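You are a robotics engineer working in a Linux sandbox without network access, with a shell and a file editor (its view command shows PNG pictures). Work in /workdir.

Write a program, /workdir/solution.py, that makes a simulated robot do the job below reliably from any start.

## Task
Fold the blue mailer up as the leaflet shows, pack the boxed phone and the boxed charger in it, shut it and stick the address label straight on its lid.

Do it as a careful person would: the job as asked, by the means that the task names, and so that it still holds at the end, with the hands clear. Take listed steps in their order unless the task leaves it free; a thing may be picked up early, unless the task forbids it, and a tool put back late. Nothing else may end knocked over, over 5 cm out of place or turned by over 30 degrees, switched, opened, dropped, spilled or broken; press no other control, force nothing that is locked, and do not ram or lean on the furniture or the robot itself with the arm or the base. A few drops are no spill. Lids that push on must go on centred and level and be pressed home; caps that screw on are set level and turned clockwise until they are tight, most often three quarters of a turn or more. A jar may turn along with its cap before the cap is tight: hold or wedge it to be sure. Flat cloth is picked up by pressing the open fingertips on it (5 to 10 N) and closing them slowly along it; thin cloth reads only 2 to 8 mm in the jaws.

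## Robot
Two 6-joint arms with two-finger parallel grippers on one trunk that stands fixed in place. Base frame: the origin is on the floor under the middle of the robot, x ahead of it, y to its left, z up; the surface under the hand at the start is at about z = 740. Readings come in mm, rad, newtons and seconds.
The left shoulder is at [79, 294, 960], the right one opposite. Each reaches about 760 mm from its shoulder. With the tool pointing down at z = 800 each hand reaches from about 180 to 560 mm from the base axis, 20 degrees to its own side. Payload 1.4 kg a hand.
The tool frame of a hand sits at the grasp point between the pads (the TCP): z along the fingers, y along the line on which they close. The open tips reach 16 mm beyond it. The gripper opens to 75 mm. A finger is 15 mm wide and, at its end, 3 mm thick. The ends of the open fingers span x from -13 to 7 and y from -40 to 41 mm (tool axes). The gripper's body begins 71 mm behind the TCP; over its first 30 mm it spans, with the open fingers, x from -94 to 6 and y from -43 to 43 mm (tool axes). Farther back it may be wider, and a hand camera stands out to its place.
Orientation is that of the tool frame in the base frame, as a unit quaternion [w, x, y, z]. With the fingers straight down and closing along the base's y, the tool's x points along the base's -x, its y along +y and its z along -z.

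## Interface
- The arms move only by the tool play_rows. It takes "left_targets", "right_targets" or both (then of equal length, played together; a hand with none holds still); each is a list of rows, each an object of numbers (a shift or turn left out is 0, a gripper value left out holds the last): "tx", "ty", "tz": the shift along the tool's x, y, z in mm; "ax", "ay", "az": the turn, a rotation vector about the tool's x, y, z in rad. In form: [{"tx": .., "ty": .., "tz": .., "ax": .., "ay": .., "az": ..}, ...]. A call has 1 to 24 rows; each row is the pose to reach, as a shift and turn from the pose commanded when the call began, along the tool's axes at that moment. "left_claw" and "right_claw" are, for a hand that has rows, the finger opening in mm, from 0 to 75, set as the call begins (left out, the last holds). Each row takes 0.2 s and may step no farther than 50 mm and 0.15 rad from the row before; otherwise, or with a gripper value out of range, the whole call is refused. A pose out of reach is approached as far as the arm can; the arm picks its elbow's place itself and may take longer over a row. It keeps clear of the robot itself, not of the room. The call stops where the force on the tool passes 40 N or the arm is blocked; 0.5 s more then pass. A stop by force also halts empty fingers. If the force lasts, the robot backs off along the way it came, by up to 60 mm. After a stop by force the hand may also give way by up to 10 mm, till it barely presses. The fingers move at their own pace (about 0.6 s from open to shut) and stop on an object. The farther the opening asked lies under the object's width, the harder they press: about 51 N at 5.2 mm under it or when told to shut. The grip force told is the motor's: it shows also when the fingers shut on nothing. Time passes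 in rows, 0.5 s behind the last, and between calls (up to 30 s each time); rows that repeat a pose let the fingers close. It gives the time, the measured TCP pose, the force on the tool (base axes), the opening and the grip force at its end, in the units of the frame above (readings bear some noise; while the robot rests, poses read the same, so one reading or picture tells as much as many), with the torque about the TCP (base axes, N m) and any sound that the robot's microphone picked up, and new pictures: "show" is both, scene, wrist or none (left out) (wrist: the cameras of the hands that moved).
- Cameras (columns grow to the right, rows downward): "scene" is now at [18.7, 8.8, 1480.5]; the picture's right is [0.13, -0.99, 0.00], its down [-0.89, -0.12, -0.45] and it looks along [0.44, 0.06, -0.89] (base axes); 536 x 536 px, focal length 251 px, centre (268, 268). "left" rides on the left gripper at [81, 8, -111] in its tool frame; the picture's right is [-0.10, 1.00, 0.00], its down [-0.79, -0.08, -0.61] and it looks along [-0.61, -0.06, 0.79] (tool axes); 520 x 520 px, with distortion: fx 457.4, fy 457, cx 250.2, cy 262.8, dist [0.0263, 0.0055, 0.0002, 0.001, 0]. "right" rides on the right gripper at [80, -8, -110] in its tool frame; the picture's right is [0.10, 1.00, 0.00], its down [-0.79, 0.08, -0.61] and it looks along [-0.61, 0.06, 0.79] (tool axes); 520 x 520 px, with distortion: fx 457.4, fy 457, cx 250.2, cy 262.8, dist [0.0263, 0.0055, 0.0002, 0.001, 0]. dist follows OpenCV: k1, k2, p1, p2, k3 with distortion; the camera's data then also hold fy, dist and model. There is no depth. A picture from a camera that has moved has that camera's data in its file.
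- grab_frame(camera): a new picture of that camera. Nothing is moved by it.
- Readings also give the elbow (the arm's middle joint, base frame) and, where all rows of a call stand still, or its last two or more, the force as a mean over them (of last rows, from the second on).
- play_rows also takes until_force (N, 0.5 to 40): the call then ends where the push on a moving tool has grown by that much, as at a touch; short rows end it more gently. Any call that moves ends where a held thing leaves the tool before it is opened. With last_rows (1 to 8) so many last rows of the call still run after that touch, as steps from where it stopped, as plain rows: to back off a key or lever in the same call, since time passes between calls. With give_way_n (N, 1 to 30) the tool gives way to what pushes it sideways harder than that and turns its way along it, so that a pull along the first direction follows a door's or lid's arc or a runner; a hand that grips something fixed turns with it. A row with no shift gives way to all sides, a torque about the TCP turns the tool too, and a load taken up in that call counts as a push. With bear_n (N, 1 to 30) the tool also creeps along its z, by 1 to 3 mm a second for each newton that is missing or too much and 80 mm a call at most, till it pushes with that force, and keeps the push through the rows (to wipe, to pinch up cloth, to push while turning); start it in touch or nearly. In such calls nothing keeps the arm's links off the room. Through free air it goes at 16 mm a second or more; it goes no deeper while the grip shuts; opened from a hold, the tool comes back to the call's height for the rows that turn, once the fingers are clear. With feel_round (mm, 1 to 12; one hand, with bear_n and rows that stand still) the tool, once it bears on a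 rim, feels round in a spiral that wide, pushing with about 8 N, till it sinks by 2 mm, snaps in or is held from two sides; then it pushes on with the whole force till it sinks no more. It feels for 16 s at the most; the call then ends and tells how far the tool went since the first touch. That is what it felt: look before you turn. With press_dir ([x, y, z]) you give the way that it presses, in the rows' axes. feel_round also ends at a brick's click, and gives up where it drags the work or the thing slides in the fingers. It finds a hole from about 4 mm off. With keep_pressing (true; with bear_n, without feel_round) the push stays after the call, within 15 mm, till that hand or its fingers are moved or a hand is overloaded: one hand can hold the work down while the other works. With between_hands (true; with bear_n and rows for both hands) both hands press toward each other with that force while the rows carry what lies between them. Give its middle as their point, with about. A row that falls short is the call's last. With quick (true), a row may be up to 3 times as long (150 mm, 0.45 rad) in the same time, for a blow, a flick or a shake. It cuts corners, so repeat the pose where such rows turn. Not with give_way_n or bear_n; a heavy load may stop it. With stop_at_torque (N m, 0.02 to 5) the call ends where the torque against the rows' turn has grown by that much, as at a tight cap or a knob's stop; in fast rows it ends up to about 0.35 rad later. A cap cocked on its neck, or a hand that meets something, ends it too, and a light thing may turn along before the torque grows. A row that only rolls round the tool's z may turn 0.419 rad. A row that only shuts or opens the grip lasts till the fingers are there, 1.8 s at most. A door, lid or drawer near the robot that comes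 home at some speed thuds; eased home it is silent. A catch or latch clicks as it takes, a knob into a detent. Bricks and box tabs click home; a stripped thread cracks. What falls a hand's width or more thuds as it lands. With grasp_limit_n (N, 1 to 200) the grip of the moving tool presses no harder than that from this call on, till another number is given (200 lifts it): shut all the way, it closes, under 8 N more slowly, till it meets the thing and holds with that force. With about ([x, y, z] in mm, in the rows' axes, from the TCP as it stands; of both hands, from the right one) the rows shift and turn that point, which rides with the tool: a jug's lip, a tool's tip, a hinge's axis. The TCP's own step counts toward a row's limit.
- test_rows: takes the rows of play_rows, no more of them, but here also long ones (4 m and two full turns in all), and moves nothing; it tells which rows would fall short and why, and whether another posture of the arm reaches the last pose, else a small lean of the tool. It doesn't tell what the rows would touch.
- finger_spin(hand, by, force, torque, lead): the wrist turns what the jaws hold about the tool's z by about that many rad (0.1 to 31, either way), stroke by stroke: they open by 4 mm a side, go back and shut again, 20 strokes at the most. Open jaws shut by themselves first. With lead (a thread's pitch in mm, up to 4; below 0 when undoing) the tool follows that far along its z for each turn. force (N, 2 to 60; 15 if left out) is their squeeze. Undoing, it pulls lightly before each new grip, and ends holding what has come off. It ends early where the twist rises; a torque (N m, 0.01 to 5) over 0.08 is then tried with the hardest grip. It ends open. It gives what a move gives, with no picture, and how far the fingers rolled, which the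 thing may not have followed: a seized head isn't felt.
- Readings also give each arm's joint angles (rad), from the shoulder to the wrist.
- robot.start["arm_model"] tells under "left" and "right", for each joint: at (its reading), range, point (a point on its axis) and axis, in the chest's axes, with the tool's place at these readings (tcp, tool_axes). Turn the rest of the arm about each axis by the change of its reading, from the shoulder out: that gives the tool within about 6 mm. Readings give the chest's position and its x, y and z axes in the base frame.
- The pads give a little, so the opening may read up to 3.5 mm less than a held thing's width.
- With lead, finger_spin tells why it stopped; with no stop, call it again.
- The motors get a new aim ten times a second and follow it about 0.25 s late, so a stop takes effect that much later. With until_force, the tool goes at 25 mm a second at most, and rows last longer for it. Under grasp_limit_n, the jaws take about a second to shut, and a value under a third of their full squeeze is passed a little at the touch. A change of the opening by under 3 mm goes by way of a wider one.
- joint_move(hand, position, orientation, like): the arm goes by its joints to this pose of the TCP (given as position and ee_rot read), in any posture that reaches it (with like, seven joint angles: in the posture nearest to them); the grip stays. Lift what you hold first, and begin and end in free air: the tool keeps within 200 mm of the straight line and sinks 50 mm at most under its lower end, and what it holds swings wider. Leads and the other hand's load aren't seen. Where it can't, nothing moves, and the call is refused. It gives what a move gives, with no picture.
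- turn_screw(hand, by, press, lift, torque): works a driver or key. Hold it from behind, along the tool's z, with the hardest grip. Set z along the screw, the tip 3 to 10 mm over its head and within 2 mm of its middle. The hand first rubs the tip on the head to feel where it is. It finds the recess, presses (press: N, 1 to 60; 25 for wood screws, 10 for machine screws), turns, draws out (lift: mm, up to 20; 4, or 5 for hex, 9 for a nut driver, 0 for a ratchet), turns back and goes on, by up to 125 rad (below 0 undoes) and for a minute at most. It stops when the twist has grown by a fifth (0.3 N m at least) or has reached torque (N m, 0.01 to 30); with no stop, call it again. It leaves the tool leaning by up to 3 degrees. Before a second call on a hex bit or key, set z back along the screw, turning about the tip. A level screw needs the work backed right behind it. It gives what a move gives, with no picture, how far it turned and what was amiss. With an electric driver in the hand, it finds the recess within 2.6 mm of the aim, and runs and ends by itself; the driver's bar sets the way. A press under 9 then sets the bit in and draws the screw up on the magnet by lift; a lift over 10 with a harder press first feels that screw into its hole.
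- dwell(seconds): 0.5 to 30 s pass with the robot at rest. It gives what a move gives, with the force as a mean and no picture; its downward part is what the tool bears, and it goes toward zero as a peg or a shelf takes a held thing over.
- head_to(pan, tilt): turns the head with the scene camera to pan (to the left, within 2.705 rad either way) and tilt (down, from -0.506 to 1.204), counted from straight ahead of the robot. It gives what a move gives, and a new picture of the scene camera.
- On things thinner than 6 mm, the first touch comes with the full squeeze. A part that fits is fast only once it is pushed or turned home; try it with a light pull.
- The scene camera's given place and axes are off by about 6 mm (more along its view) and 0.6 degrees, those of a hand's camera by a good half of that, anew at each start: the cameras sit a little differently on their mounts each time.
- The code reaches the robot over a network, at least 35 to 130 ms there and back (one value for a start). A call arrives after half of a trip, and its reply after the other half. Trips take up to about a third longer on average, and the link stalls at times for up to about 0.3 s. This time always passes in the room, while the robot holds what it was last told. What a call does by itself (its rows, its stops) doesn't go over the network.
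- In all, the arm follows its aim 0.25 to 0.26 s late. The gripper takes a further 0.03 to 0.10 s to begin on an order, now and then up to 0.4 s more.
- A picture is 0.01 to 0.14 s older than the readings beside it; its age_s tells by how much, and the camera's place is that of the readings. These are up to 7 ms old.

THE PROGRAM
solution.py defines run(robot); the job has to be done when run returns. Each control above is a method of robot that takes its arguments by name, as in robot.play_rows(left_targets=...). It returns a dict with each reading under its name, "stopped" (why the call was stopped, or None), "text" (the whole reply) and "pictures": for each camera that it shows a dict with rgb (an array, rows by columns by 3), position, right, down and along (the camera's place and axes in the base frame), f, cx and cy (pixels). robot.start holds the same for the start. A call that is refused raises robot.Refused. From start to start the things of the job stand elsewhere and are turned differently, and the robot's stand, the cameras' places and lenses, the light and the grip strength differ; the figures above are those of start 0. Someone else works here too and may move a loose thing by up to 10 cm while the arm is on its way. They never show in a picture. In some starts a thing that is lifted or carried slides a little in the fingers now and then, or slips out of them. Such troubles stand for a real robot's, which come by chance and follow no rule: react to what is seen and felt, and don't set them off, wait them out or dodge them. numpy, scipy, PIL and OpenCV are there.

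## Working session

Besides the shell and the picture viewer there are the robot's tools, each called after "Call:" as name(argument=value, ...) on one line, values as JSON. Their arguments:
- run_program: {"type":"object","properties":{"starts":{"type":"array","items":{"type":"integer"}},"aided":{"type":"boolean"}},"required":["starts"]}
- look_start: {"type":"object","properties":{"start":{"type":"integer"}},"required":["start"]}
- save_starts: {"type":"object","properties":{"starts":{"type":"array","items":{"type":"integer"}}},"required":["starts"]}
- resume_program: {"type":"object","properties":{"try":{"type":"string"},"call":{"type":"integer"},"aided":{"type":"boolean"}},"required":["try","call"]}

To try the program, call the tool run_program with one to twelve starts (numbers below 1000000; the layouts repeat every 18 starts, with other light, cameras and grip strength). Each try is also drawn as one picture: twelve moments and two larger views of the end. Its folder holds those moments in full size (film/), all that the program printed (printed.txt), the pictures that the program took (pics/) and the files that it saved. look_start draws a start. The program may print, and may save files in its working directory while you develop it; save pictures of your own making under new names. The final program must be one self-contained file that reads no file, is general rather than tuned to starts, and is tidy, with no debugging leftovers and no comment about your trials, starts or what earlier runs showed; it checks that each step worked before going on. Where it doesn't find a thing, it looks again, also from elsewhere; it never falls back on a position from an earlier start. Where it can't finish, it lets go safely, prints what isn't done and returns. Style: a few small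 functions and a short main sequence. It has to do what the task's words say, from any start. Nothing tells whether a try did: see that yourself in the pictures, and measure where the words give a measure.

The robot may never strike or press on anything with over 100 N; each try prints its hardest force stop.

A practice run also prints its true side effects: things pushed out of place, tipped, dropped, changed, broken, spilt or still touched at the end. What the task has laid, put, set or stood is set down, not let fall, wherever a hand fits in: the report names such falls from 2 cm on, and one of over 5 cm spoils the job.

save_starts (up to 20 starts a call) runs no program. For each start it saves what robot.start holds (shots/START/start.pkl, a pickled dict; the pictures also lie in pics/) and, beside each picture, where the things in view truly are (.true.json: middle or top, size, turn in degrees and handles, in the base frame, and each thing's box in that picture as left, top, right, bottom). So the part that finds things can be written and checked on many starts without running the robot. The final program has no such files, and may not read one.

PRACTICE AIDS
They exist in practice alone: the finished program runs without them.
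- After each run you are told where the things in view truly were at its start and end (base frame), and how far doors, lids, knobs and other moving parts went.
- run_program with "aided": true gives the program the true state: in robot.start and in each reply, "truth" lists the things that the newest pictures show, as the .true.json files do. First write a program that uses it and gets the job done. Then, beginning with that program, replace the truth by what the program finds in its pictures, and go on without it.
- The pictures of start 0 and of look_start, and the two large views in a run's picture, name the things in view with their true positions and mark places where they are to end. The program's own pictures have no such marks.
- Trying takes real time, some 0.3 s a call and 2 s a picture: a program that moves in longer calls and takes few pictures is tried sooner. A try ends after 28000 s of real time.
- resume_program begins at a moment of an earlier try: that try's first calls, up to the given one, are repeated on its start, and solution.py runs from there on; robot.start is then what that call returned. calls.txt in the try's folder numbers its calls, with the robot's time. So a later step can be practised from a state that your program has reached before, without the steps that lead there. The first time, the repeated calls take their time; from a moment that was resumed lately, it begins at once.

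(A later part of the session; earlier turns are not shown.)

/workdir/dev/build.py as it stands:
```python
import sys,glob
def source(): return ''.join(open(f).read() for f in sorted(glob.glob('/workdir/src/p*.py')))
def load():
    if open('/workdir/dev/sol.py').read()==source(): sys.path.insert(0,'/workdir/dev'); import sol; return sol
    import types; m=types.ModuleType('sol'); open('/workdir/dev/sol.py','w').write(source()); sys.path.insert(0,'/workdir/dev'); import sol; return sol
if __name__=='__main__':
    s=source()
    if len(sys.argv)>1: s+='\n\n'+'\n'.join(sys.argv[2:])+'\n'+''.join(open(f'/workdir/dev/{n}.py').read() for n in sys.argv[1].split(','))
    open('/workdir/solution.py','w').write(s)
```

```bash
cd /workdir; cat src/p5_pack.py src/p6_main.py
```

```text
# ---------------------------------------------------------------- the goods

def footprint(good):
    """Balls that fill a boxed good, in its own frame."""
    length, width, height = good.size
    return np.array([[x, y, height / 2, 16] for x in np.linspace(13 - length / 2, length / 2 - 13, 5) for y in (13 - width / 2, width / 2 - 13)])


def grasps(good):
    return [at([0, 0, 4 + abs(lean) / 10], turn(Z, yaw) @ tilt(0, lean)) for lean in (0, 10, -10, 20, -20) for yaw in (0, 180)]


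def best_grasp(cell, good, pose):
    """The ease and the tool frame of the best grasp of a good that lies at pose."""
    def ease(T):
        return min(space.ease([shift(pose @ T, z=z) for z in (20, 90)]), 10,
                   space.ease([shift(packed_pose(cell.place, good, -90 * np.sign(T[0, 0])) @ T, z=z) for z in (20, 70)], fixed=True))

    space = Space(cell, 'right', 75, without=good)
    space.other = space.other + 1000 * np.r_[Y, 0]
    return max(((ease(T) - k / 4, T) for k, T in enumerate(grasps(good))), key=lambda option: option[0])


def free_spot(cell, good):
    """The nearest pose at which a good is out of the way of the work and easy to pick up; None if it lies so already."""
    def clear(blocks, pose):
        return clearance(blocks, np.c_[apply(pose, balls[:, :3]), balls[:, 3]]).min()

    balls, about = footprint(good), stack(cell.blocks(without=good)[3:])
    work = stack([block(blend(cell.mailer.pose, cell.place, t) @ T, *bounds, 45)
                  for t in (0, .5, 1) for T, bounds in zip(folded(cell.angles).values(), BOUNDS)])
    here = min(clear(about, good.pose), 0) - 2
    steps = sorted(((x, y) for x in range(-300, 301, 30) for y in range(-300, 61, 30)), key=lambda step: np.hypot(*step))
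    for x, y in steps:
        pose, spare = shift(good.pose, x, y), 10 * bool(x or y)
        if (clear(work, pose) > spare and pose[0, 3] > cell.front + 50 + spare and clear(about, pose) > 2 * spare - 5
                and all(clear(about, blend(good.pose, pose, t)) > here for t in np.arange(.1, 1, .1))
                and best_grasp(cell, good, pose)[0] > spare / 2):
            return pose if spare else None
    return None


def slide_good(cell, good, target):
    """Drag a good over the table to the pose target, with a fingertip on its top."""
    space, options = Space(cell, 'right', 0, without=good), []
    for lean, yaw in product((0, -15, 15, -30), range(0, 360, 45)):
        T = at([0, 0, good.size[2] + abs(lean) / 10], turn(Z, yaw) @ tilt(0, lean))
        options.append((min(space.ease([shift(pose @ T, z=z) for pose in (good.pose, target) for z in (25, 60)]), 12) - abs(lean) / 10, T))
    hand, T, way = Hand(cell, 'right', thing=good), max(options, key=lambda option: option[0])[1], inv(good.pose) @ target
    good.sure = False
    hand.travel(shift(T, z=30), 28)
    hand.press(T, -7 * Z)
    push = 3 * way[:3, 3] / np.linalg.norm(way[:3, 3]) - 7 * Z
    hand.go((blend(T, way @ T, .1), push), (way @ T, push), step=10)
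    hand.lift()
    good.pose = target


def in_the_way(cell):
    """The goods that had better lie elsewhere, the outermost first, and where."""
    spots = [(good, free_spot(cell, good)) for good in sorted(cell.goods, key=lambda good: good.pose[1, 3]) if not good.placed]
    return [(good, spot) for good, spot in spots if spot is not None]


def make_room(cell):
    """Slide the goods to where they are out of the way and easy to pick up."""
    if in_the_way(cell):
        for good in cell.goods:
            good.sure = good.placed
        look(cell)
        for _ in range(3):
            for good, spot in in_the_way(cell)[:1]:
                slide_good(cell, good, spot)
                look(cell)


def set_down(cell, good, T, pose):
    """Carry a good that is held by grasp T over the box's walls to a pose, and set it down there."""
    hand, weight = Hand(cell, 'right', thing=Thing(good.name, pose=pose)), good.size[0] / 60 * Z
    hand.travel(shift(T, z=815 - pose[2, 3]), force=weight, without=good)
    hand.go((shift(T, z=10), weight), step=15, settle=1)
    hand.go((shift(T, z=-1), -2 * Z), step=3)
    hand.arm.load = hand.arm.load[:0]
    hand.go(T, jaws=good.size[1] + 9, hold=3)
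    hand.go(shift(T, z=820 - pose[2, 3]), step=25)


def pack(cell, good):
    """Pick a good up by its sides and set it down in the box; if that fails on the way, put it back."""
    def holding():
        return abs(hand.arm.width - good.size[1]) < 5

    release(cell)
    make_room(cell)
    hand, balls, good.sure = Hand(cell, 'right', thing=good), footprint(good), False
    for _ in range(3):
        T = best_grasp(cell, good, good.pose)[1]
        hand.travel(aim_camera('right', 10 * Z, T[:3, :3], 240), 75)
        if find_closely(cell, good, 'right') < 15:
            break
    hand.travel(shift(T, z=30), 75)
    hand.go(T, step=10, settle=1)
    hand.go(T, jaws=0, grip=32, hold=5)
    if not holding():
        raise Trouble(f'the {good.name} is not in the fingers')
    hand.go((shift(T, z=25), good.size[0] / 60 * Z), step=12)
    hand.arm.load = np.c_[apply(inv(T), balls[:, :3]), balls[:, 3]]
    try:
        set_down(cell, good, T, packed_pose(cell.mailer.pose, good, -90 * np.sign(T[0, 0])))
    except Trouble:
        if holding():
            set_down(cell, good, T, good.pose)
        raise


# ---------------------------------------------------------------- the label

FREE = 64       # how much of the label hangs from the fingers


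def at_label(x, z, gape, yaw, lean):
    """The tool frame, in the label's frame, with the lower fingertip x beyond the label's near edge and z above it."""
    return at([x - LABEL[0] / 2, 0, z], tilt(yaw, -lean), np.sign(yaw) * gape / 2)


def over_lid(x, z, yaw, lean, gape=0):
    """The tool frame, in the mailer's frame, with the far fingertip x beyond the lid's middle and z above the lid."""
    return at([x, LABEL_SPOT, LID_TOP + z], tilt(yaw, -lean), -np.sign(yaw) * gape / 2)


def label_plan(cell):
    """The hand's yaw and lean for the label, and the nearest pose of the box at which the hand can lay it so."""
    space, options = Space(cell, 'left', 26, without=cell.label), []
    space.other = space.other - 1000 * np.r_[Y, 0]
    for yaw, lean in ((yaw, lean) for lean in (45, 38, 30) for yaw in (-90, 90)):
        pick = space.ease([cell.label.pose @ at_label(x, z, 26, yaw, lean) for x, z in ((-25, 40), (-12, -12), (45, 75))])
        for y, turned in ((y, turned) for y in range(0, 181, 30) for turned in (0, -10, -20, -30)):
            pose = shift(cell.mailer.pose, y=y) @ frame(turn(Z, turned))
            lay = min(100 * margin('left', pose @ over_lid(*spot, yaw, angle)) - 4
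                      for *spot, angle in ((-4, 80, lean), (-24, 5, lean), (-24, 5, -6), (0, 0, 0)))
            room = (np.linalg.norm((pose - cell.feeder)[:2, 3]) - 250) / 3
            cost = (45 - lean) / 4 + y / 60 + abs(turned) / 8 + 2 * bool(y or turned)
            options.append((min(pick, lay, room, 10) - cost, yaw, lean, pose))
    return max(options, key=lambda option: option[0])[1:]


def take_label(cell, yaw, lean):
    """Pinch the label by its overhang and peel it off the feeder."""
    def edge(x, z, gape=0):
        return at_label(x, z, gape, yaw, lean)

    hand = Hand(cell, 'left', thing=cell.label)
    for _ in range(3):
        hand.travel(aim_camera('left', -10 * X, tilt(yaw, -lean / 2), 210), 75)
        if find_closely(cell, cell.label, 'left') < 15:
            break
    hand.travel(edge(-25, 40, 26), 26)
    hand.go(edge(-12, -4, 26), step=15, settle=1)
    hand.go(edge(-5, -12, 26), edge(7, -12, 26), step=5, settle=1)
    hand.go(edge(7, -7, 26), edge(10.5, 3, 26), step=4, settle=1)
    for gape in (14, 6, 0):
        hand.go(edge(10.5, 3, gape), jaws=gape, hold=3 * (gape == 0))
    hand.go(edge(14, 15), edge(24, 35), edge(34, 55), edge(45, 75), edge(40, 100), step=6)


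def lay_label(cell, yaw, lean):
    """Touch the label's far end to the lid, lay the rest down behind it, and draw the fingers off it."""
    hand, slope = Hand(cell, 'left'), np.radians(92 - lean)
    x, z, end = LABEL[0] / 2 - FREE * np.cos(slope), FREE * np.sin(slope), LABEL[0] / 2 - FREE
    hand.arm.load = np.array([[side, 0, 16 + along, 14] for side in (-18, 18) for along in (10, 32, 54)], float)
    for _ in range(3):
        hand.travel(over_lid(x, z + 35, yaw, lean))
        if not has_moved(cell, 'left'):
            break
    hand.arm.load = hand.arm.load[:0]
    hand.go(over_lid(x, z + 8, yaw, lean), step=10, settle=1)
    hand.go(over_lid(x, z, yaw, lean), over_lid(end + 12.2, z - 10, yaw, lean), step=3)
    hand.go(over_lid(end + 7, 25, yaw, lean), over_lid(end + 4.5, 14, yaw, lean), step=3)
    hand.go(over_lid(end + 5, 14, yaw, 20), over_lid(end + 7, 14, yaw, -4), step=8)
    hand.go(over_lid(end + 7, 14, yaw, -6, 8), jaws=8)
    for gape in (18, 30, 42):
        hand.go((over_lid(end + 9, 0, yaw, -6, gape), [0, 0, -8, 0, 4 * gape, 0]), jaws=gape)
    hand.lift(25)


def stick_label(cell):
    release(cell)
    yaw, lean, pose = label_plan(cell)
    if gap(pose, cell.mailer.pose) @ [1, 100] > 5:
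        slide_mailer(cell, pose)
        look(cell)
    park(cell, 'right')
    cell.label.sure = False
    take_label(cell, yaw, lean)
    lay_label(cell, yaw, lean)
    smooth_label(cell, yaw)


def smooth_label(cell, yaw):
    """Press on the label's middle and open the jaws along it, track by track."""
    hand = Hand(cell, 'left')
    for y in (7, -7, 22, -22):
        T = shift(over_lid(0, 0, yaw, 0), y=y)
        hand.go(shift(T, z=20), jaws=0, hold=2)
        hand.press(T, -11 * Z)
        hand.go((T, -11 * Z), jaws=72, hold=3)
        hand.lift(25)


# ---------------------------------------------------------------- the job

def find_all(cell, view):
    """Find the flat blank, the room round it, the goods and the label; returns what is missing."""
    pose = match_mailer(view, {}, on_table(400, 60), 300, range(-60, 61, 4))[0]
    pose, score = match_mailer(view, {}, pose, 20, range(-4, 5))
    if score < .5:
        return ['mailer']
    cell.mailer.pose = pose
    find_room(cell, view)
    return find_loose(cell, view)


def working_place(cell):
    """Where the blank lies square to the robot, within reach of both hands, and clear of the feeder, the leaflet and the room's wall."""
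    wall = cell.corner[0] - cell.corner[1] - 535
    x = max(cell.front + 95, min(cell.leaflet - (282 if cell.angles['back'] < 25 else 230), np.clip(wall + 75, 366, 377)))
    feeder = apply(cell.feeder, [[-21, -60, 0], [103, -60, 0]])[:, 1].min()
    return on_table(x, min(np.clip(max(x - wall, min(cell.mailer.pose[1, 3], 40)), 25, 65), feeder - (150 if 1 in cell.seated else 290)))


def hand_views(cell):
    """Show both hands' cameras the flat blank from many sides."""
    views = []
    for hand in SIDE:
        for T in calibration_poses(cell, hand):
            travel(cell, hand, T, 75)
            views.append(View(cell, hand))
        park(cell, hand)
    return views


def learn_arms(cell):
    """Learn from the flat blank how far the arms' readings and the cameras' places are off."""
    seek(cell, find_all)
    before, cell.place = cell.mailer.pose, working_place(cell)
    views = hand_views(cell)
    scene = seek(cell, find_all)
    if gap(before, cell.mailer.pose) @ [1, 100] > 10:
        raise Trouble('the mailer has moved')
    calibrate(cell, [scene, *views])
    scene.camera = scene.placed(cell.scene_error)
    find_room(cell, scene)
    for thing in (*cell.goods, cell.label):
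        thing.sure = False
    find_loose(cell, scene)


def line_up(cell):
    """Slide the mailer to the working place unless it lies near enough."""
    cell.place = working_place(cell)
    for _ in range(3):
        if (np.abs([*(cell.mailer.pose - cell.place)[:2, 3], heading(cell.mailer.pose)]) < [15, 22, 6.5]).all():
            return
        release(cell)
        make_room(cell)
        slide_mailer(cell, cell.place)
        look(cell)


def back_off(cell, hand):
    """Open a hand's fingers a little, and draw them back from the work."""
    arm, idle = cell.arms[hand], np.zeros(6)
    arm.load = arm.load[:0]
    cell.play([{hand: arm.aim}] * 3, **{hand + '_claw': min(arm.width + 10, 75.)})
    if not arm.sure:
        cell.swing(hand, fk(hand, arm.q))
    away = max(arm.pose @ frame(p=-60 * Z), shift(arm.pose, z=60), key=lambda T: min(margin(hand, T), 0))
    cell.move({hand: [(arm.pose, idle), (away, idle)]}, step=15)


def let_go(cell):
    """Take both hands off the work, the one that holds it last."""
    if cell.held:
        holder = Hand(cell, cell.held[0])
        holder.go((holder.pose, -15 * Z))
    for hand, arm in cell.arms.items():
        if arm.pose[2, 3] < TABLE + 240 and not (cell.held and hand == cell.held[0]):
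            back_off(cell, hand)
    release(cell)


def recover(cell, doubt):
    """Let go and take stock after trouble, even if that gives more of it."""
    for _ in range(3):
        with suppress(Trouble):
            let_go(cell)
            return look(cell, doubt)
    raise Trouble('the hands cannot get clear, or a thing is lost')


def prepare(cell):
    for _ in range(3):
        with suppress(Trouble):
            learn_arms(cell)
            return look(cell)
        let_go(cell)
    raise Trouble('not all things could be found')


def step(cell, action, expected, done, tries=7):
    """Repeat an action until it is seen to have worked; expected holds the angles that it should leave."""
    for _ in range(tries):
        if not done():
            try:
                line_up(cell)
                action()
                cell.angles.update(expected)
                look(cell, expected)
            except Trouble:
                recover(cell, expected)
    if not done():
        raise Trouble('it does not work')


def job(cell):
    """The steps of the job: what each is, its action, the angles that it should leave, and how to tell that it is done."""
    def stands(name, least):
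        return lambda: cell.angles[name] >= least

    yield 'start the front wall', partial(pry_front, cell), {'front': 20}, stands('front', 16)
    yield 'raise the back wall', partial(raise_back, cell), {'back': 39, 'front': 10}, stands('back', 25)
    yield 'fold the back wall', partial(fold_back, cell), {'back': 80}, stands('back', 74)
    yield 'lift the front wall', partial(pry_front, cell), {'front': 22, 'back': 78}, stands('front', 18)
    yield 'fold the front wall', partial(fold_front, cell), {'front': 78, 'back': 70}, stands('front', 74)
    for wall, s in (('front', 1), ('front', -1), ('back', -1), ('back', 1)):
        ear = wall + ' ear', s
        yield f'fold the {HAND[s]} {wall} ear', partial(fold_ear, cell, wall, s), {wall: 80, ear: 85}, stands(ear, 72)
    for s in (1, -1):
        yield (f'fold the {HAND[s]} wall', partial(fold_side, cell, s), {('outer', s): 89.6, 'front': 88, 'back': 88},
               partial(cell.seated.__contains__, s))
    for good in cell.goods:
        yield f'pack the {good.name}', partial(pack, cell, good), {}, partial(getattr, good, 'placed')
    for s in (1, -1):
        yield f'fold the {HAND[s]} wing', partial(fold_wing, cell, s), {('wing', s): 90, 'back': 89}, stands(('wing', s), 82)
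    yield 'fold the tuck flap', partial(fold_tuck, cell), {'tuck': 48, 'back': 85}, stands('tuck', 38)
    yield 'shut the lid', partial(shut_lid, cell), {'lid': 91, 'tuck': 88, 'back': 90}, stands('lid', 84)
    yield 'stick the label on', partial(stick_label, cell), {}, lambda: cell.label.placed


def run(robot):
    cell = Cell(robot)
    steps = list(job(cell))
    try:
        prepare(cell)
        while steps:
            step(cell, *steps[0][1:])
            steps.pop(0)
    except (Trouble, robot.Refused) as trouble:
        print(f"Not done: {', '.join(what for what, *_ in steps)} ({trouble}).")
        with suppress(Trouble, robot.Refused):
            let_go(cell)
```

```bash
cd /workdir; cat src/p3_see.py
```

```text
# ---------------------------------------------------------------- pictures

def camera_frame(picture):
    axes = np.transpose([picture['right'], picture['down'], picture['along']])
    return frame(Rotation.from_matrix(axes).as_matrix(), picture['position'])


def project(picture, points):
    """The pixels of points that are given in the camera's frame."""
    flat = points[..., :2] / np.maximum(points[..., 2:], 1)
    r2 = np.minimum((flat ** 2).sum(-1, keepdims=True), 4)
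    k1, k2, p1, p2, k3 = picture.get('dist', np.zeros(5))
    bent = flat * (1 + r2 * (k1 + r2 * (k2 + r2 * k3)) + 2 * flat @ [[p2], [p1]]) + r2 * [p2, p1]
    return bent * [picture['f'], picture.get('fy', picture['f'])] + [picture['cx'], picture['cy']]


def sample(image, pixels):
    return cv2.remap(image, pixels.astype(np.float32), None, cv2.INTER_LINEAR)


def hues(rgb):
    """How blue and how green each pixel is, whatever its brightness."""
    red, green, blue = np.moveaxis(np.log(rgb + 3), -1, 0)
    return blue - red, green - (blue + red) / 2


def table_tint(picture):
    """The hues that the table has in this camera."""
    grid = np.stack(np.meshgrid(np.arange(150, 700, 8), np.arange(-450, 450, 8), TABLE), -1)[:, :, 0]
    blue, green = hues(sample(picture['rgb'].astype(np.float32), project(picture, apply(inv(camera_frame(picture)), grid))))
    tan = (np.abs(blue + .6) < .25) & (np.abs(green - .07) < .12)
    return (np.median(blue[tan]), np.median(green[tan])) if tan.sum() > 50 else (-.58, .07)


def outline_points():
    """Points round both faces of every panel: the panel, the point, its outward normal, and whose crease it lies on (or 0)."""
    rows = []
    for k, (name, (*_, outline)) in enumerate(PANELS.items()):
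        for a, b in zip(outline, np.roll(outline, -1, 0)):
            length = np.linalg.norm(b - a)
            crease = sum(j for j, (other, (parent, point, way, _)) in enumerate(PANELS.items())
                         if name in (other, parent) and np.abs((np.array([a, b]) - point[:2]) @ way[:2]).max() < .1)
            count = round(length / 6)
            rows += [(k, np.r_[a + (b - a) * (i + .5) / count, z], np.r_[a[1] - b[1], b[0] - a[0], 0] / length, crease)
                     for i in range(count) for z in (0, 3)]
    return map(np.array, zip(*rows))


EDGE_PANEL, EDGE_POINT, EDGE_NORMAL, EDGE_CREASE = outline_points()


def panel_frames(angles):
    return np.array(list(folded(angles).values()))


def carried(frames, points):
    return np.einsum('nij,nj->ni', frames[:, :3, :3], points) + frames[:, :3, 3]


def visible_edges(frames, angles, eye):
    """Which outline points an eye sees, the way in which the blue ends at each, and how plain that edge should be."""
    back = np.linalg.inv(frames)
    eyes = back[:, :3, :3] @ eye + back[:, :3, 3]
    sight = eyes[EDGE_PANEL] - EDGE_POINT
    sight /= np.linalg.norm(sight, axis=1, keepdims=True)
    face, free = Z * np.sign(EDGE_POINT[:, 2:] - 1.5), EDGE_CREASE == 0
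    facing, cut = (sight * face).sum(1) > .2, free & ((sight * EDGE_NORMAL).sum(1) > .4)
    bent = np.r_[90, [angles[name] for name in list(PANELS)[1:]]][EDGE_CREASE] > 25
    seen = np.flatnonzero(bent & (facing | cut))
    local = back[:, :3, :3] @ carried(frames[EDGE_PANEL[seen]], EDGE_POINT[seen]).T + back[:, :3, 3:]
    t = (1.5 - local[:, 2]) / (eyes[:, 2:] - local[:, 2] + 1e-9)
    hit = (local + t[:, None] * (eyes[:, :, None] - local))[:, :2]
    crossed = ((hit > BOUNDS[:, 0, :2, None] - 1) & (hit < BOUNDS[:, 1, :2, None] + 1)).all(1)
    crossed[EDGE_PANEL[seen], np.arange(len(seen))] = False
    hidden, backed = (crossed & (t > .008) & (t < 1)).any(0), (crossed & (t < .008)).any(0)
    plain = np.where(facing[seen], cut[seen] | free[seen] & ~backed, backed)
    return seen[~hidden], np.where(facing[:, None], EDGE_NORMAL, -face)[seen][~hidden], .1 + .9 * plain[~hidden]


class View:
    """A new picture, sorted by colour, with what it takes to tell where its camera truly was."""

    def __init__(self, cell, name):
        self.name, self.picture = name, cell.robot.grab_frame(camera=name)['pictures'][name]
        self.given, start = camera_frame(self.picture), cell.robot.start
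        if name in SIDE:
            self.mount = inv(read_tool(start, name)) @ camera_frame(start['pictures'][name])
            self.q, self.way = ik(name, self.given @ inv(self.mount)), cell.arms[name].way
        self.camera = self.placed(cell.arms[name].error if name in SIDE else cell.scene_error)
        self.sort(*table_tint(start['pictures'][name]))

    def placed(self, error):
        if self.name in SIDE:
            return true_tool(self.name, self.q, self.way, error) @ twist(error[-6:]) @ self.mount
        return self.given @ twist(error)

    def sort(self, table_blue, table_green):
        rgb = cv2.GaussianBlur(self.picture['rgb'].astype(np.float32), (0, 0), .7)
        blue, green = hues(rgb)
        blue, green, light = blue - table_blue, green - table_green, rgb.mean(-1)
        self.table = np.float32((np.abs(blue) < .2) & (np.abs(green) < .1))
        self.card, self.green, self.orange = np.float32([blue > .85, (green > .11) & (blue < .9), blue < -.4])
        grey = (blue > .25) & (blue < .85) & (green < .11)
        self.white = np.float32(grey & (light > np.percentile(light[self.table > 0], 60) if self.table.any() else 0))
        dark = cv2.morphologyEx(np.float32(grey) - self.white, cv2.MORPH_OPEN, np.ones((4, 4)))
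        self.arm = cv2.dilate(dark, np.ones((5, 5)))
        excess = rgb[..., 2] - rgb[..., 0] * np.exp(table_blue + .55)
        self.blue = np.float32(np.maximum(excess, excess / 5))

    def plan(self, image, T, count, grain):
        """An image laid out on the x-y plane of frame T, count points either way from its origin."""
        grid = np.stack([*np.mgrid[-count:count + 1, -count:count + 1][::-1] * grain, np.zeros((2 * count + 1,) * 2)], -1)
        return sample(image, project(self.picture, apply(inv(self.camera) @ T, grid)))

    def match(self, image, solids, guess, reach, turns, grain):
        """The pose near guess at which some convex solids best cover what is positive in an image, and how well (up to 1)."""
        eye, rim = apply(inv(guess), self.camera[:3, 3]), int(np.ceil(8 / grain))
        shadows = [[(eye + (points - eye) * eye[2] / (eye[2] - points[:, 2:]))[:, :2] / grain
                    for points in (solid @ turn(Z, yaw).T for solid in solids)] for yaw in turns]
        half, steps = int(max(np.abs(np.vstack(shadow)).max() for shadow in shadows)) + rim + 1, int(reach / grain)
        plan, best = self.plan(image, guess, half + steps, grain), []
        for yaw, shadow in zip(turns, shadows):
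            shape = np.zeros((2 * half + 1,) * 2, np.float32)
            for points in shadow:
                cv2.fillConvexPoly(shape, cv2.convexHull(np.int32((points + half) * 16)), 1, shift=4)
            shape = 2 * shape - cv2.dilate(shape, np.ones((2 * rim + 1,) * 2))
            _, score, _, spot = cv2.minMaxLoc(cv2.matchTemplate(plan, shape / np.abs(shape).sum(), cv2.TM_CCORR))
            best.append((guess @ frame(turn(Z, yaw), [*(np.array(spot) - steps) * grain, 0]), score))
        return max(best, key=lambda option: option[1])

    def cover(self, T, angles):
        """How much more card than table is seen where the mailer would be at T, in units of 200 square mm."""
        shape = np.zeros(self.card.shape, np.uint8)
        for solid in panel_solids(angles):
            cv2.fillPoly(shape, [np.int32(project(self.picture, apply(T, solid)).clip(-2000, 2000) * 16)], 1, shift=4)
        return cv2.mean(self.card - self.table, shape)[0] * cv2.countNonZero(shape) * (T[:3, 3] @ T[:3, 3]) / self.picture['f'] ** 2 / 200

    def reach(self, steps):
        """About so many pixels of the head camera, in those of this one."""
        return steps if self.name == 'scene' else 3 * steps - 2

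    def edges(self, T, angles, reach):
        """Seek the card's edges within reach pixels of where they are with the mailer at T, in the camera's frame."""
        frames = panel_frames(angles)
        seen, away, plain = visible_edges(frames, angles, inv(T)[:3, 3])
        spot, outward, onward = (project(self.picture, carried((T @ frames)[EDGE_PANEL[seen]], EDGE_POINT[seen] + step))
                                 for step in (NIL, away, np.cross(EDGE_NORMAL[seen], Z)))
        across = (onward - spot)[:, ::-1] * [1, -1]
        across *= np.sign((across * (outward - spot)).sum(1, keepdims=True)) / (np.linalg.norm(across, axis=1, keepdims=True) + 1e-9)
        keep = np.flatnonzero(((spot > 4) & (spot < len(self.blue) - 5)).all(1))
        if not len(keep):
            return Edges(self, seen[keep], spot[keep], across[keep], 0)
        offsets = np.arange(-reach - 2, reach + 3)
        line = spot[keep, None] + across[keep, None] * offsets[:, None]
        blue, card, arm = (sample(image, line) for image in (self.blue, self.card, self.arm))
        drop = blue[:, :-2] - blue[:, 2:]
        strength = np.maximum(drop, -drop / 2)[:, 1:-1] / (np.maximum(blue[:, :-4], blue[:, 4:]).clip(0) + 10)
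        strength *= (card[:, :-4] > .5) & (arm[:, 2:-2] < .5) & (np.abs(drop[:, 1:-1]) >= np.abs([drop[:, :-2], drop[:, 2:]]).max(0))
        rows, peak = np.arange(len(keep)), (strength * (1 - np.abs(offsets[2:-2]) / (2 * reach + 1))).argmax(1)
        before, top, after = (drop[rows, peak + k] for k in range(3))
        offset = peak - reach + np.clip((after - before) / (2 * (2 * top - before - after) + 1e-9), -.5, .5)
        found = strength[rows, peak] > .15
        support = plain[keep] @ (np.minimum(strength[rows, peak] / .4, 1) - .45 * (arm[:, reach + 2] < .5))
        pixels = spot[keep] + across[keep] * offset[:, None]
        return Edges(self, seen[keep][found], pixels[found], across[keep][found], support)


class Edges:
    """Outline points of the mailer, and the lines in one view on which they were found."""

    def __init__(self, view, seen, pixels, across, support):
        self.view, self.panels, self.points = view, EDGE_PANEL[seen], EDGE_POINT[seen]
        self.pixels, self.across, self.support = pixels, across, support

    def misses(self, frames):
        """By how many pixels the points miss their lines, with the panels at these frames before the camera."""
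        return ((project(self.view.picture, carried(frames[self.panels], self.points)) - self.pixels) * self.across).sum(1)


def improve(misses, x, spread, weight, scale):
    """One robust Gauss-Newton step on x, which is expected to lie within spread of zero."""
    miss, step = misses(x), np.zeros(len(x))
    slopes = np.array([(misses(x + nudge) - miss) / .01 for nudge in np.diag(.01 * spread)])
    for _ in range(6):
        weighted = slopes * weight / (1 + ((miss + step @ slopes) / scale) ** 2)
        step = -np.linalg.solve(weighted @ slopes.T + np.eye(len(x)), weighted @ miss + x / spread)
    return x + step * spread


# ---------------------------------------------------------------- finding things

CAMERA_SPREAD = np.array([1, 1, 1, .002, .002, .002])


def panel_solids(angles):
    return [apply(T, np.c_[outline, np.full(len(outline), 2)]) for T, (*_, outline) in zip(folded(angles).values(), PANELS.values())]


def match_mailer(view, angles, guess, reach, turns):
    return view.match(view.card - view.table, panel_solids(angles), guess, reach, turns, 4)


def match_thing(view, thing, guess, reach, turns, grain):
    image = {'phone': view.green + view.white / 2 - view.table - view.card,
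             'charger': view.white + view.orange - view.green - view.table - view.card,
             'label': 2 * cv2.morphologyEx(view.white, cv2.MORPH_CLOSE, np.ones((3, 3))) - 1}[thing.name]
    corners = np.array([[x, y, z] for x in (-.5, .5) for y in (-.5, .5) for z in (0, 1)]) * thing.size
    return view.match(image, [corners], guess, reach, turns, grain)


def find_thing(view, thing, guess, reach, turned):
    """The pose of a good or the label within reach of a guess, and how well it fits."""
    pose, _ = match_thing(view, thing, guess, reach, range(-turned, turned + 1, 10), 4)
    pose, _ = match_thing(view, thing, pose, 12, range(-12, 13, 3), 2)
    return match_thing(view, thing, pose, 4, range(-3, 4), 1 if view.name == 'scene' else .5)


def find_closely(cell, thing, hand):
    """Find a thing anew with a hand's camera; returns how far it lies from where it was thought to be."""
    pose, score = find_thing(View(cell, hand), thing, thing.pose, 130, 40)
    if score < .4:
        raise Trouble(f'the {thing.name} is not where it was')
    moved, thing.pose = gap(pose, thing.pose) @ [1, 60], pose
    return moved


def find_room(cell, view):
    """Measure the table's corner, its front edge and the foot of the leaflet that stands across the corner."""
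    middle = on_table(*cell.mailer.pose[:2, 3])
    plan = view.plan(view.table + view.card, middle, 130, 5) > .5
    plan = cv2.morphologyEx(cv2.morphologyEx(np.uint8(plan), cv2.MORPH_CLOSE, np.ones((3, 3))), cv2.MORPH_OPEN, np.ones((7, 7)))
    parts = cv2.connectedComponents(plan)[1]
    y, x = (np.array(np.nonzero(parts == parts[130, 130])) - 130) * 5 + middle[1::-1, 3:]
    left, right = np.percentile(x + y, 99.8), np.percentile(x - y, 99.8)
    cell.corner, cell.front = ((left + right) / 2, (left - right) / 2), np.percentile(x, 1)
    cell.leaflet = np.median([x[np.abs(y - cell.corner[1] - side) < 10].max() for side in range(-100, 101, 20)])


def packed_pose(box, good, yaw=90):
    """Where a good is to lie in the box: the charger goes on top of the phone."""
    return box @ frame(turn(Z, yaw), [-3, 0, 3 + GOODS['phone'][2] * (good.name == 'charger')])


def places(cell, thing):
    """Where to seek a good or the label, at first and in the end: a pose, and how far off and how much turned it may lie."""
    box, x, y = cell.mailer.pose, cell.front, cell.corner[1]
    if thing is cell.label:
        return ([(shift(on_table(x + 170, y + 370), z=FEEDER_TOP), 160, 50)]
                + [(box @ frame(p=[0, LABEL_SPOT, LID_TOP]), 60, 40)] * int(cell.angles['lid'] > 80))
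    return [(on_table(x + 220, y - 330), 280, 90)] + [(packed_pose(box, thing), 40, 30)] * (len(cell.seated) == 2)


def find_loose(cell, view):
    """Find the goods and the label in a view from the head, unless they are known; returns those that are still missing."""
    for thing in (*cell.goods, cell.label):
        if not thing.sure:
            pose, score = max((find_thing(view, thing, *place) for place in places(cell, thing)), key=lambda option: option[1])
            if score > .36:
                offset = apply(inv(cell.mailer.pose), pose[:3, 3])
                thing.pose, thing.sure, thing.placed = pose, True, len(cell.seated) == 2 and (np.abs(offset[:2]) < [45, 80]).all()
    if cell.label.sure and not cell.label.placed:
        cell.feeder = cell.label.pose
    return [thing.name for thing in (*cell.goods, cell.label) if not thing.sure]


def seek(cell, find):
    """Look from the head, with the arms out of the way, and if need be with the head turned, until find misses nothing."""
    pan, dip = cell.robot.start['head pan, tilt']
    fold_away(cell, -1.2)
    view = View(cell, 'scene')
    missing = find(cell, view)
    if missing:
        for aside, up in ((-.4, 0), (.4, 0), (0, .25)):
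            cell.robot.head_to(pan=pan + aside, tilt=dip - up)
            missing = missing and find(cell, View(cell, 'scene'))
        cell.robot.head_to(pan=pan, tilt=dip)
    fold_away(cell, 0)
    if missing:
        raise Trouble(f"the {' and the '.join(missing)} cannot be found")
    return view


def guesses(cell, name):
    """The angles to try for a panel in doubt; the three of a side wall go together, and the lid with its flap."""
    if name[0] == 'outer':
        return [{name: outer, ('top', name[1]): top, ('inner', name[1]): inner} for outer in range(0, 91, 6)
                for top, inner in ((0, 0), (0, 20), (0, 40), (20, 45), (40, 55), (45, 75))]
    if name == 'lid':
        return [{name: lid, 'tuck': tuck} for lid in range(0, 93, 7) for tuck in (30, 50, 70, 88, 105)]
    return [{name: angle} for angle in (range(82, 93, 3) if cell.seated and name in ENDS else range(-15, 125, 5))]


def track(cell, views, doubt=()):
    """The mailer's pose and angles that fit the views best; the angles in doubt are sought over their whole range."""
    def refine(start, angles, reaches):
        def state(x):
            pose = start @ frame(turn(Z, x[2]), [*x[:2], 0])
            cameras = [inv(view.camera @ twist(nudge)) @ pose for view, nudge in zip(views, x[len(own):].reshape(-1, 6))]
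            return pose, {name: angle + change for (name, angle), change in zip(angles.items(), x[3:])}, cameras

        def misses(x):
            _, now, cameras = state(x)
            frames = panel_frames(now)
            return np.concatenate([found.misses(T @ frames) for found, T in zip(edges, cameras)])

        own = [10, 10, 3] + [.01 if name in fixed else 10 if name in doubt else 3 if angle else .01 for name, angle in angles.items()]
        spread = np.r_[own, np.tile(CAMERA_SPREAD, len(views))]
        x = 0 * spread
        for reach in reaches:
            _, now, cameras = state(x)
            edges = [view.edges(T, now, view.reach(reach)) for view, T in zip(views, cameras)]
            x = improve(misses, x, spread, .3, reach / 2)
        return state(x)

    def likeness(cameras, angles):
        return sum(view.edges(T, angles, view.reach(2)).support + view.cover(T, angles) for view, T in zip(views, cameras))

    def fit(start):
        pose, angles, cameras = refine(start, cell.angles, (4, 3))
        for name in angles:
            if name in doubt and name not in fixed + ['tuck'] * ('lid' in doubt):
                angles.update(max(guesses(cell, name), key=lambda guess: likeness(cameras, {**angles, **guess})))
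        pose, angles, cameras = refine(pose, angles, (3, 2, 2))
        return likeness(cameras, angles) - 15 * (gap(pose, cell.mailer.pose)[0] > 8), pose, angles

    fixed = [(name, side) for name in SEATED for side in cell.seated]
    starts = [cell.mailer.pose, match_mailer(views[0], cell.angles, cell.mailer.pose, 120, range(-40, 41, 4))[0]]
    _, pose, angles = max(map(fit, starts[:1 + (gap(*starts) @ [1, 100] > 8)]), key=lambda option: option[0])
    return pose, {name: round(angle, 1) for name, angle in angles.items()}


def stand_by(cell, hand):
    """Take a hand to where its camera sees the mailer from the side, out of the other hand's way."""
    s, target, space = SIDE[hand], cell.mailer.pose[:3, 3] + [15, 0, 45], Space(cell, hand, 75)
    options = sorted(((yaw, to_x, to_y, far) for yaw in (-95, -80, -65, -45, -20, 10) for to_x in (0, -15, -30) for to_y in (22, 10, -5)
                      for far in (420, 360, 300)), key=lambda option: np.abs(np.subtract(option, (-95, 0, 22, 420))) @ [1, 1, 2, 1])
    poses = (aim_camera(hand, target, tilt(yaw * s, to_x, to_y * s), far) for yaw, to_x, to_y, far in options)
    T = next((T for T in poses if space.ease([T]) > 8), cell.arms[hand].goal)
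    if gap(T, cell.arms[hand].goal)[0] > 15 or cell.arms[hand].width < 70:
        travel(cell, hand, T, 75)


def look(cell, doubt=()):
    """Find the mailer and its angles anew, with the head's camera and those of the free hands, and whatever else has been handled."""
    free = [hand for hand in SIDE if not cell.held or hand != cell.held[0]]
    for hand in sorted(free, key=lambda hand: cell.arms[hand].goal[2, 3]):
        stand_by(cell, hand)
    cell.mailer.pose, cell.angles = track(cell, [View(cell, name) for name in ['scene', *free]], doubt)
    if not cell.held and not all(thing.sure for thing in (*cell.goods, cell.label)):
        for hand in SIDE:
            park(cell, hand)
        seek(cell, find_loose)


def has_moved(cell, hand):
    """Whether somebody has moved the mailer while a hand was on its way; if so, its new pose is noted."""
    pose = track(cell, [View(cell, 'scene'), View(cell, hand)])[0]
    moved = gap(pose, cell.mailer.pose) @ [1, 100] > 10
    if moved:
        cell.mailer.pose = pose
    return moved


def approach(hand, T, jaws):
    """Go to a pose near the mailer, and make sure that it is still there."""
    hand.travel(T, jaws)
    if not hand.cell.held and has_moved(hand.cell, hand.name):
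        raise Trouble('the mailer has moved')


# ---------------------------------------------------------------- calibration

def calibration_poses(cell, hand, count=10):
    """Poses of a hand over the working place, as unlike as can be, from which its camera sees much of the flat blank."""
    start, s, chance = cell.robot.start, SIDE[hand], np.random.default_rng(0)
    mount, space = inv(read_tool(start, hand)) @ camera_frame(start['pictures'][hand]), Space(cell, hand, 75)
    outline, good = apply(cell.mailer.pose, EDGE_POINT[EDGE_CREASE == 0][::2]), []
    for yaw, to_x, to_y, x, y, z in chance.uniform([-100, -30, -15, -100, -100, 70], [100, 20, 45, 100, 200, 190], (700, 6)):
        T = at(apply(cell.place, [x, y * s, z]), tilt(yaw * s, to_x, to_y * s))
        u, v = project(start['pictures'][hand], apply(inv(T @ mount), outline)).T
        shown = ((np.abs(u - 260) < np.where(v < 190, 240, 90)) & (v > 20) & (v < 390)).sum()
        if shown > 50 and margin(hand, T) > .15 and space.room(ik(hand, T)).min() > 20:
            good.append((shown, T))
    poses = [T for _, T in sorted(good, key=lambda option: -option[0])[:max(40, len(good) // 2)]]
    joints, chosen = np.array([ik(hand, T) for T in poses]) * [2, 2, 2, 1.5, 1.5, 1], [0]
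    while len(chosen) < count:
        chosen.append(cdist(joints, joints[chosen]).min(1).argmax())
    return sorted((poses[k] for k in chosen), key=lambda T: ik(hand, T)[5])


def settle_view(view, T, reaches):
    """Move one view's camera until the flat blank's outline fits; returns the edges and their median miss."""
    flat, x = dict.fromkeys(PANELS, 0), np.zeros(6)
    frames = panel_frames(flat)
    for reach in reaches:
        edges = view.edges(twist(x) @ T, flat, reach)
        x = improve(lambda x: edges.misses(twist(x) @ T @ frames), x, 20 * CAMERA_SPREAD, .2, max(1, reach / 4))
    return edges, np.median(np.abs(np.r_[edges.misses(twist(x) @ T @ frames), 9]))


def calibrate(cell, views):
    """Fit the arms' errors, the head camera's and the blank's pose to views of the flat blank."""
    def state(x):
        errors = dict(zip(('left', 'right', 'scene', 'blank'), np.split(x, np.cumsum([len(ERROR_SPREAD)] * 2 + [6]))))
        errors.update({hand: errors[hand] + ERROR_MEAN for hand in SIDE})
        return errors, start @ frame(turn(Z, x[-1]), [*x[-3:-1], 0])

    def misses(x):
        errors, pose = state(x)
        return np.concatenate([found.misses(inv(found.view.placed(errors[found.view.name])) @ pose @ frames) for found in edges])

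    start, frames = cell.mailer.pose, panel_frames({})
    spread = np.r_[ERROR_SPREAD, ERROR_SPREAD, 4, 4, 6, .008, .008, .008, 10, 10, 2] + 1e-9
    x = 0 * spread
    fits = [settle_view(view, inv(view.camera) @ match_mailer(view, {}, start, 60, range(-9, 10, 3))[0],
                        (3, 2, 2) if view.name == 'scene' else (20, 12, 8, 5, 3)) for view in views]
    for scales in ((30, 6, 2), (1.5, 1)):
        edges = [found for found, miss in fits if miss < .6 and len(found.pixels) > 30]
        weight = np.concatenate([np.full(len(found.pixels), (30 if found.view.name == 'scene' else 8) / len(found.pixels)) for found in edges])
        for scale in scales:
            x = improve(misses, x, spread, weight, scale)
        errors, pose = state(x)
        fits = [settle_view(view, inv(view.placed(errors[view.name])) @ pose, (2, 2) if view.name == 'scene' else (6, 3, 3)) for view in views]
    cell.mailer.pose, cell.scene_error = pose, errors['scene']
    for hand, arm in cell.arms.items():
        arm.error = errors[hand]
        arm.goal = true_tool(hand, arm.goal_q, arm.way, arm.error)
    return np.median(np.abs(misses(x))), len(edges)
```

```bash
cd /workdir; cat dev/h.py; cat dev/off.py; ls runs/090_start9 | head; cat dev/sl.sh dev/ov2.sh
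```

```text
# ---- dev harness (options set above: UNTIL, RESUME, TRUTH, ...)
import sys, os, pickle, time, traceback, copy
np.set_printoptions(precision=1, suppress=True, linewidth=250)
OPT = lambda k, d=None: globals().get(k, d)
LOG = open('log.txt', 'w', buffering=1)
def log(*a): print(*a, file=LOG)
AB = {'front wall':'F','back wall':'B','lid':'Lid','tuck flap':'Tk','left front ear':'lfe','right front ear':'rfe','left back ear':'lbe','right back ear':'rbe','left outer wall':'lo','left wall top':'lt','left inner wall':'li','right outer wall':'ro','right wall top':'rt','right inner wall':'ri','left lid wing':'lw','right lid wing':'rw'}
KEY = {'front wall':'front','back wall':'back','lid':'lid','tuck flap':'tuck',**{f'{h} {a}':(b,s) for h,s in SIDE.items() for a,b in (('front ear','front ear'),('back ear','back ear'),('outer wall','outer'),('wall top','top'),('inner wall','inner'),('lid wing','wing'))}}
SHORT = {KEY[k]: v for k, v in AB.items()}
def show(A): return ' '.join(f'{SHORT[k]}={v:.0f}' for k, v in A.items() if abs(v) > 1.5)
class Spy:
    def __init__(s, robot):
        s.r, s.n, s.start, s.Refused, s.T, s.fresh, s.cell, s.clock = robot, 0, robot.start, robot.Refused, {}, {}, None, 0
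        s.note(robot.start)
    def note(s, r):
        s.fresh = {t['name']: t for t in r.get('truth', [])}
        for n, t in s.fresh.items():
            if not n.startswith('blue') and n in s.T:
                a, b = (np.array(x.get('centre', x.get('top', NIL))) for x in (t, s.T[n]))
                if np.abs(a - b).max() > 8 and not (s.cell and max(a.width for a in s.cell.arms.values() if a.grip > 15 or a is s.cell.arms['left']) and any(a.grip > 15 and a.width > 30 for a in s.cell.arms.values())): log('   MOVED', s.n, n, b, '->', a, t.get('yaw'))
        s.T.update(s.fresh); s.clock = r.get('clock', s.clock)
    def __getattr__(s, name):
        def f(**kw):
            try: r = getattr(s.r, name)(**kw)
            except s.Refused as e: s.n += 1; log('   REFUSED', s.n, name, e); raise
            s.n += 1; s.note(r); s.last = r
            extra = [l for l in r['text'].split('\n') if not l.startswith(('left_', 'right_', 'chest', 'head', 'clock', 'taken', 'stops so')) and 'joints allow' not in l]
            if extra: log('   !', s.n, extra)
            return r
        return f
    def angles(s): return {KEY[n[12:]]: t['now'] for n, t in s.T.items() if n[12:] in KEY and n.startswith('blue')}
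    def pose(s):
        m = s.T.get('blue mailer')
        if not m: return None
        P, Q = [(0, 0)], [m['centre'][:2]]
        for n, p in (('front wall', (-51.6, 0)), ('back wall', (51.6, 0)), ('left outer wall', (0, 93.2)), ('right outer wall', (0, -93.2))):
            if 'blue mailer ' + n in s.fresh: P.append(p); Q.append(s.fresh['blue mailer ' + n]['pivot'][:2])
        P, Q = np.array(P, float), np.array(Q, float); a = m['yaw'] + 90; H = (P - P.mean(0)).T @ (Q - Q.mean(0))
        if len(P) > 3: a = np.degrees(np.arctan2(H[0, 1] - H[1, 0], H[0, 0] + H[1, 1]))
        return on_table(*(Q.mean(0) - turn(Z, a)[:2, :2] @ P.mean(0)), a)
    def state(s):
        M = s.pose()
        return '' if M is None else f"M[{M[0,3]:.0f} {M[1,3]:.0f} {heading(M):.1f}]" + (f" t{s.T['blue mailer']['tilt']:.0f}" if s.T['blue mailer']['tilt'] > .5 else '') + ' ' + show(s.angles())
def caller():
    names = [f.name + ':' + str(f.lineno) for f in traceback.extract_stack() if f.name not in ('move', 'play', 'go', 'logged', '_move', 'caller', '<lambda>', 'traced') and f.filename == __file__]
    return '/'.join(n.split(':')[0] for n in names[-2:-1]) + '/' + names[-1]
_move = Rig.move
def logged(cell, paths, **kw):
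    try: _move(cell, paths, **kw)
    finally:
      for hand in paths:
        a = cell.arms[hand]; dump('servo.pkl', (cell.robot.n, hand, caller(), a.goal_q, a.q, ik(hand, a.aim), a.way, a.wrench, kw, cell.robot.last[hand + '_contact_force']))
        M = inv(cell.mailer.pose); p, g = apply(M @ a.pose, 16 * Z), apply(M @ a.goal, 16 * Z)
        log(f'{cell.robot.n:3d} {caller():28s} {hand[0]} {p} e{p-g} w{a.width:.0f} g{a.grip:.0f} r{np.linalg.norm(cell.robot.last[hand+"_contact_force"]):.0f} |', cell.robot.state())
        if OPT('FILM') and any(k in caller() for k in FILM): cell.robot.grab_frame(camera='scene'); cell.robot.grab_frame(camera=hand)
Rig.move = logged
def dump(name, data):
    with open(name, 'ab') as f: pickle.dump(data, f)
def bare(view):
    v = copy.copy(view); v.__dict__ = {k: x for k, x in view.__dict__.items() if k in ('name', 'picture', 'given', 'mount', 'q', 'way', 'camera', 'tint')}
    return v.__dict__
def pose_err(P, M): return f'[{P[0,3]-M[0,3]:.1f} {P[1,3]-M[1,3]:.1f} {heading(P)-heading(M):.1f}]'
_track = track
def track(cell, views, doubt=()):
    t = time.process_time(); rob = cell.robot; pose, A = _track(cell, views, doubt); TA, TM = rob.angles(), rob.pose()
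    dump('looks.pkl', dict(n=rob.n, views=[bare(v) for v in views], pose=cell.mailer.pose, angles=dict(cell.angles), doubt=list(doubt), TA=TA, TM=TM, T=rob.T, held=cell.held, arms={h: a.shape for h, a in cell.arms.items()}))
    if TM is None: log(f'{rob.n:3d}   TRACK', pose[:2, 3], f'{heading(pose):.1f}', show(A)); return pose, A
    log(f'{rob.n:3d}   TRACK {[v.name[0] for v in views]} err', pose_err(pose, TM), ' '.join(f'{SHORT[k]}:{A[k]:.0f}/{v:.0f}' for k, v in TA.items() if abs(A[k] - v) > 3 or k in doubt), f'({time.process_time()-t:.1f}s)')
    if OPT('TRUTH'):
        A = {**A, **TA}
        if gap(pose, TM) @ [1, 100] > 9 or TRUTH > 1: pose = TM
    return pose, A
_calibrate = calibrate
def calibrate(cell, views):
    t = time.process_time(); dump('cal.pkl', dict(views=[bare(v) for v in views], pose=cell.mailer.pose, TM=cell.robot.pose(), start=cell.robot.start))
    r = _calibrate(cell, views); TM = cell.robot.pose()
    log('    CAL', r, TM is not None and pose_err(cell.mailer.pose, TM), f'({time.process_time()-t:.1f}s)'); return r
def keep(cell, k, what):
    rob = cell.robot; cell.robot = None
    dump('states.pkl', dict(k=k, what=what, n=rob.n, cell=pickle.dumps(cell.__dict__ | dict(arms={h: a.__dict__ for h, a in cell.arms.items()}, mailer=cell.mailer.__dict__, label=cell.label.__dict__, goods=[g.__dict__ for g in cell.goods])), T=rob.T, start=rob.start if k == 0 or OPT('RESUME') else None))
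    cell.robot = rob
def records(path):
    with open(path, 'rb') as f:
        while f.peek(1): yield pickle.load(f)
def restore(rob):
    global RESUME
    if isinstance(RESUME, dict): RESUME = RESUME[int(os.getcwd().split('start')[-1].split('_')[0])]
    all_ = list(records(f'/workdir/runs/{RESUME[0]}/states.pkl')); st = [s for s in all_ if s['n'] == RESUME[1]][-1]
    rob.start, rob.n, rob.T = all_[0]['start'], st['n'], st['T']; cell = Cell(rob); d = pickle.loads(st['cell'])
    for h, a in d.pop('arms').items(): cell.arms[h].__dict__.update(a)
    for t, x in zip([cell.mailer, cell.label, *cell.goods], [d.pop('mailer'), d.pop('label'), *d.pop('goods')]): t.__dict__.update(x)
    cell.__dict__.update(d, robot=rob); return cell, st['k']
class Enough(Exception): pass
def _init(s, *a):
    Exception.__init__(s, *a); log('   TROUBLE', *a)
Trouble.__init__ = _init
_find_thing = find_thing
def find_thing(view, thing, *a):
    pose, score = _find_thing(view, thing, *a); log('      find', view.name, thing.name, pose[:3, 3], f'{heading(pose):.0f} score {score:.2f}'); return pose, score
def run(robot):
    rob = Spy(robot); t0 = time.time(); what = 'prepare'
    cell, first = restore(rob) if OPT('RESUME') else (Cell(rob), -1)
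    rob.cell = cell
    try:
        if first < 0: prepare(cell)
        if OPT('experiment'): keep(cell, max(first, 0), 'exp'); log('=== exp', rob.n); experiment(cell); raise Enough
        for k, (what, *task) in enumerate(job(cell)):
            if k < first: continue
            keep(cell, k, what); log(f'=== {k} {what} (call {rob.n}, clock {rob.clock:.0f}, real {time.time()-t0:.0f}, cpu {time.process_time():.0f})', rob.state())
            if k == OPT('UNTIL'): raise Enough
            step(cell, *task, **({'tries': TRIES} if OPT('TRIES') else {}))
        what = 'END'
    except Enough: pass
    except Exception as e:
        log(traceback.format_exc()); what += ' FAILED ' + repr(e)
        with suppress(Exception): let_go(cell)
    keep(cell, 99, 'stop'); log('=== stop', what, rob.state(), [t for n, t in rob.T.items() if 'label' in n]); print(what, rob.n, rob.state())
"""offline helpers: revive dumped views / states"""
import build,pickle,glob,sys,time,os; S=build.load(); from sol import *
np.set_printoptions(precision=1,suppress=True,linewidth=200)
def records(path):
    with open(path,'rb') as f:
        while f.peek(1): yield pickle.load(f)
def revive(d,start):
    v=View.__new__(View); v.__dict__.update(d); v.sort(*table_tint(start['pictures'][v.name])); return v
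class Rob:
    def __init__(s,start): s.start=start
def calibrated(run):
    d=next(records(f'/workdir/runs/{run}/cal.pkl')); c=Cell(Rob(d['start'])); views=[revive(v,d['start']) for v in d['views']]
    c.mailer.pose=d['pose']; return c,views,d
def state(run,k=99):
    al=list(records(f'/workdir/runs/{run}/states.pkl')); st=[s for s in al if s['k']==k][-1]
    start=next((s['start'] for s in al if s['start']),None) or (next(records(f'/workdir/runs/{run}/cal.pkl'))['start'] if os.path.exists(f'/workdir/runs/{run}/cal.pkl') else pickle.load(open('/workdir/shots/0/start.pkl','rb')))
    cell=Cell(Rob(start)); d=pickle.loads(st['cell']); d.pop('robot')
    for h,a in d.pop('arms').items(): cell.arms[h].__dict__.update(a)
    for t,x in zip([cell.mailer,cell.label,*cell.goods],[d.pop('mailer'),d.pop('label'),*d.pop('goods')]): t.__dict__.update(x)
    cell.__dict__.update(d); return cell,st
cal.pkl
calls.txt
film
film.png
log.txt
looks.pkl
pics
printed.txt
servo.pkl
solution.py
#!/bin/bash
# sl.sh RUN START FROM_CALL TO_CALL 'angles regex' [drop regex]: compact log of a call range, with only some angles
awk -v a=$3 -v b=$4 '($1+0>=a && $1+0<=b) || ($1=="!" && $2+0>=a && $2+0<=b)' /workdir/runs/$1_start$2/log.txt | grep -v "${6:-/travel:\|/press:\|/lift:}" | python3 -c "
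import sys,re
for l in sys.stdin:
    l=re.sub(r' +',' ',l.strip()).replace('[ ','[').replace(' ]',']').replace('step/','')
    l=re.sub(r' (\w+)=-?\d+',lambda m:m.group(0) if re.fullmatch('$5',m.group(1)) else '',l)
    l=re.sub(r'(-?\d+)\.(\d?)(?=[ \]])',lambda m:str(round(float(m.group(0)))),l)
    print(l[:170])"
#!/bin/bash
# ov2.sh RUN [starts]: per step: first call, number of tries (TRACK lines), troubles
R=$1; shift
for d in $(if [ $# -gt 0 ]; then for s in $@; do echo /workdir/runs/${R}_start$s; done; else ls -d /workdir/runs/${R}_start*; fi); do python3 - $d <<'PY'
import sys,re
d=sys.argv[1]; out=[]; last=None
for l in open(d+'/log.txt'):
    m=re.match(r'=== (\d+) .*\(call (\d+), clock (\d+)',l)
    if m: out.append(f'| {m[1]}@{m[2]}')
    elif 'TROUBLE' in l: out.append('T<'+re.sub(r"Trouble|stopped in row \d+ |the |\(readings.*|[()']",'',l.split('TROUBLE')[1].strip())[:44]+'>')
    elif l.startswith('=== stop'): out.append('|| '+re.sub(r'\(.*\)','',l[9:].split(' M[')[0].strip())[:60])
    elif 'TRACK' in l and out and 'approach' not in l: out[-1]+='.'
    elif 'REFUSED' in l: out.append('REFUSED')
print(d.split('_')[-1],' '.join(out))
PY
done
```

```bash
cd /workdir; grep -n -i "leant" runs/09*/printed.txt | cut -c1-260 | head -30; grep -l -i "leant" runs/0[89]*/*.txt | head -30
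```

```text
runs/082_start11/log.txt
runs/090_start9/log.txt
```

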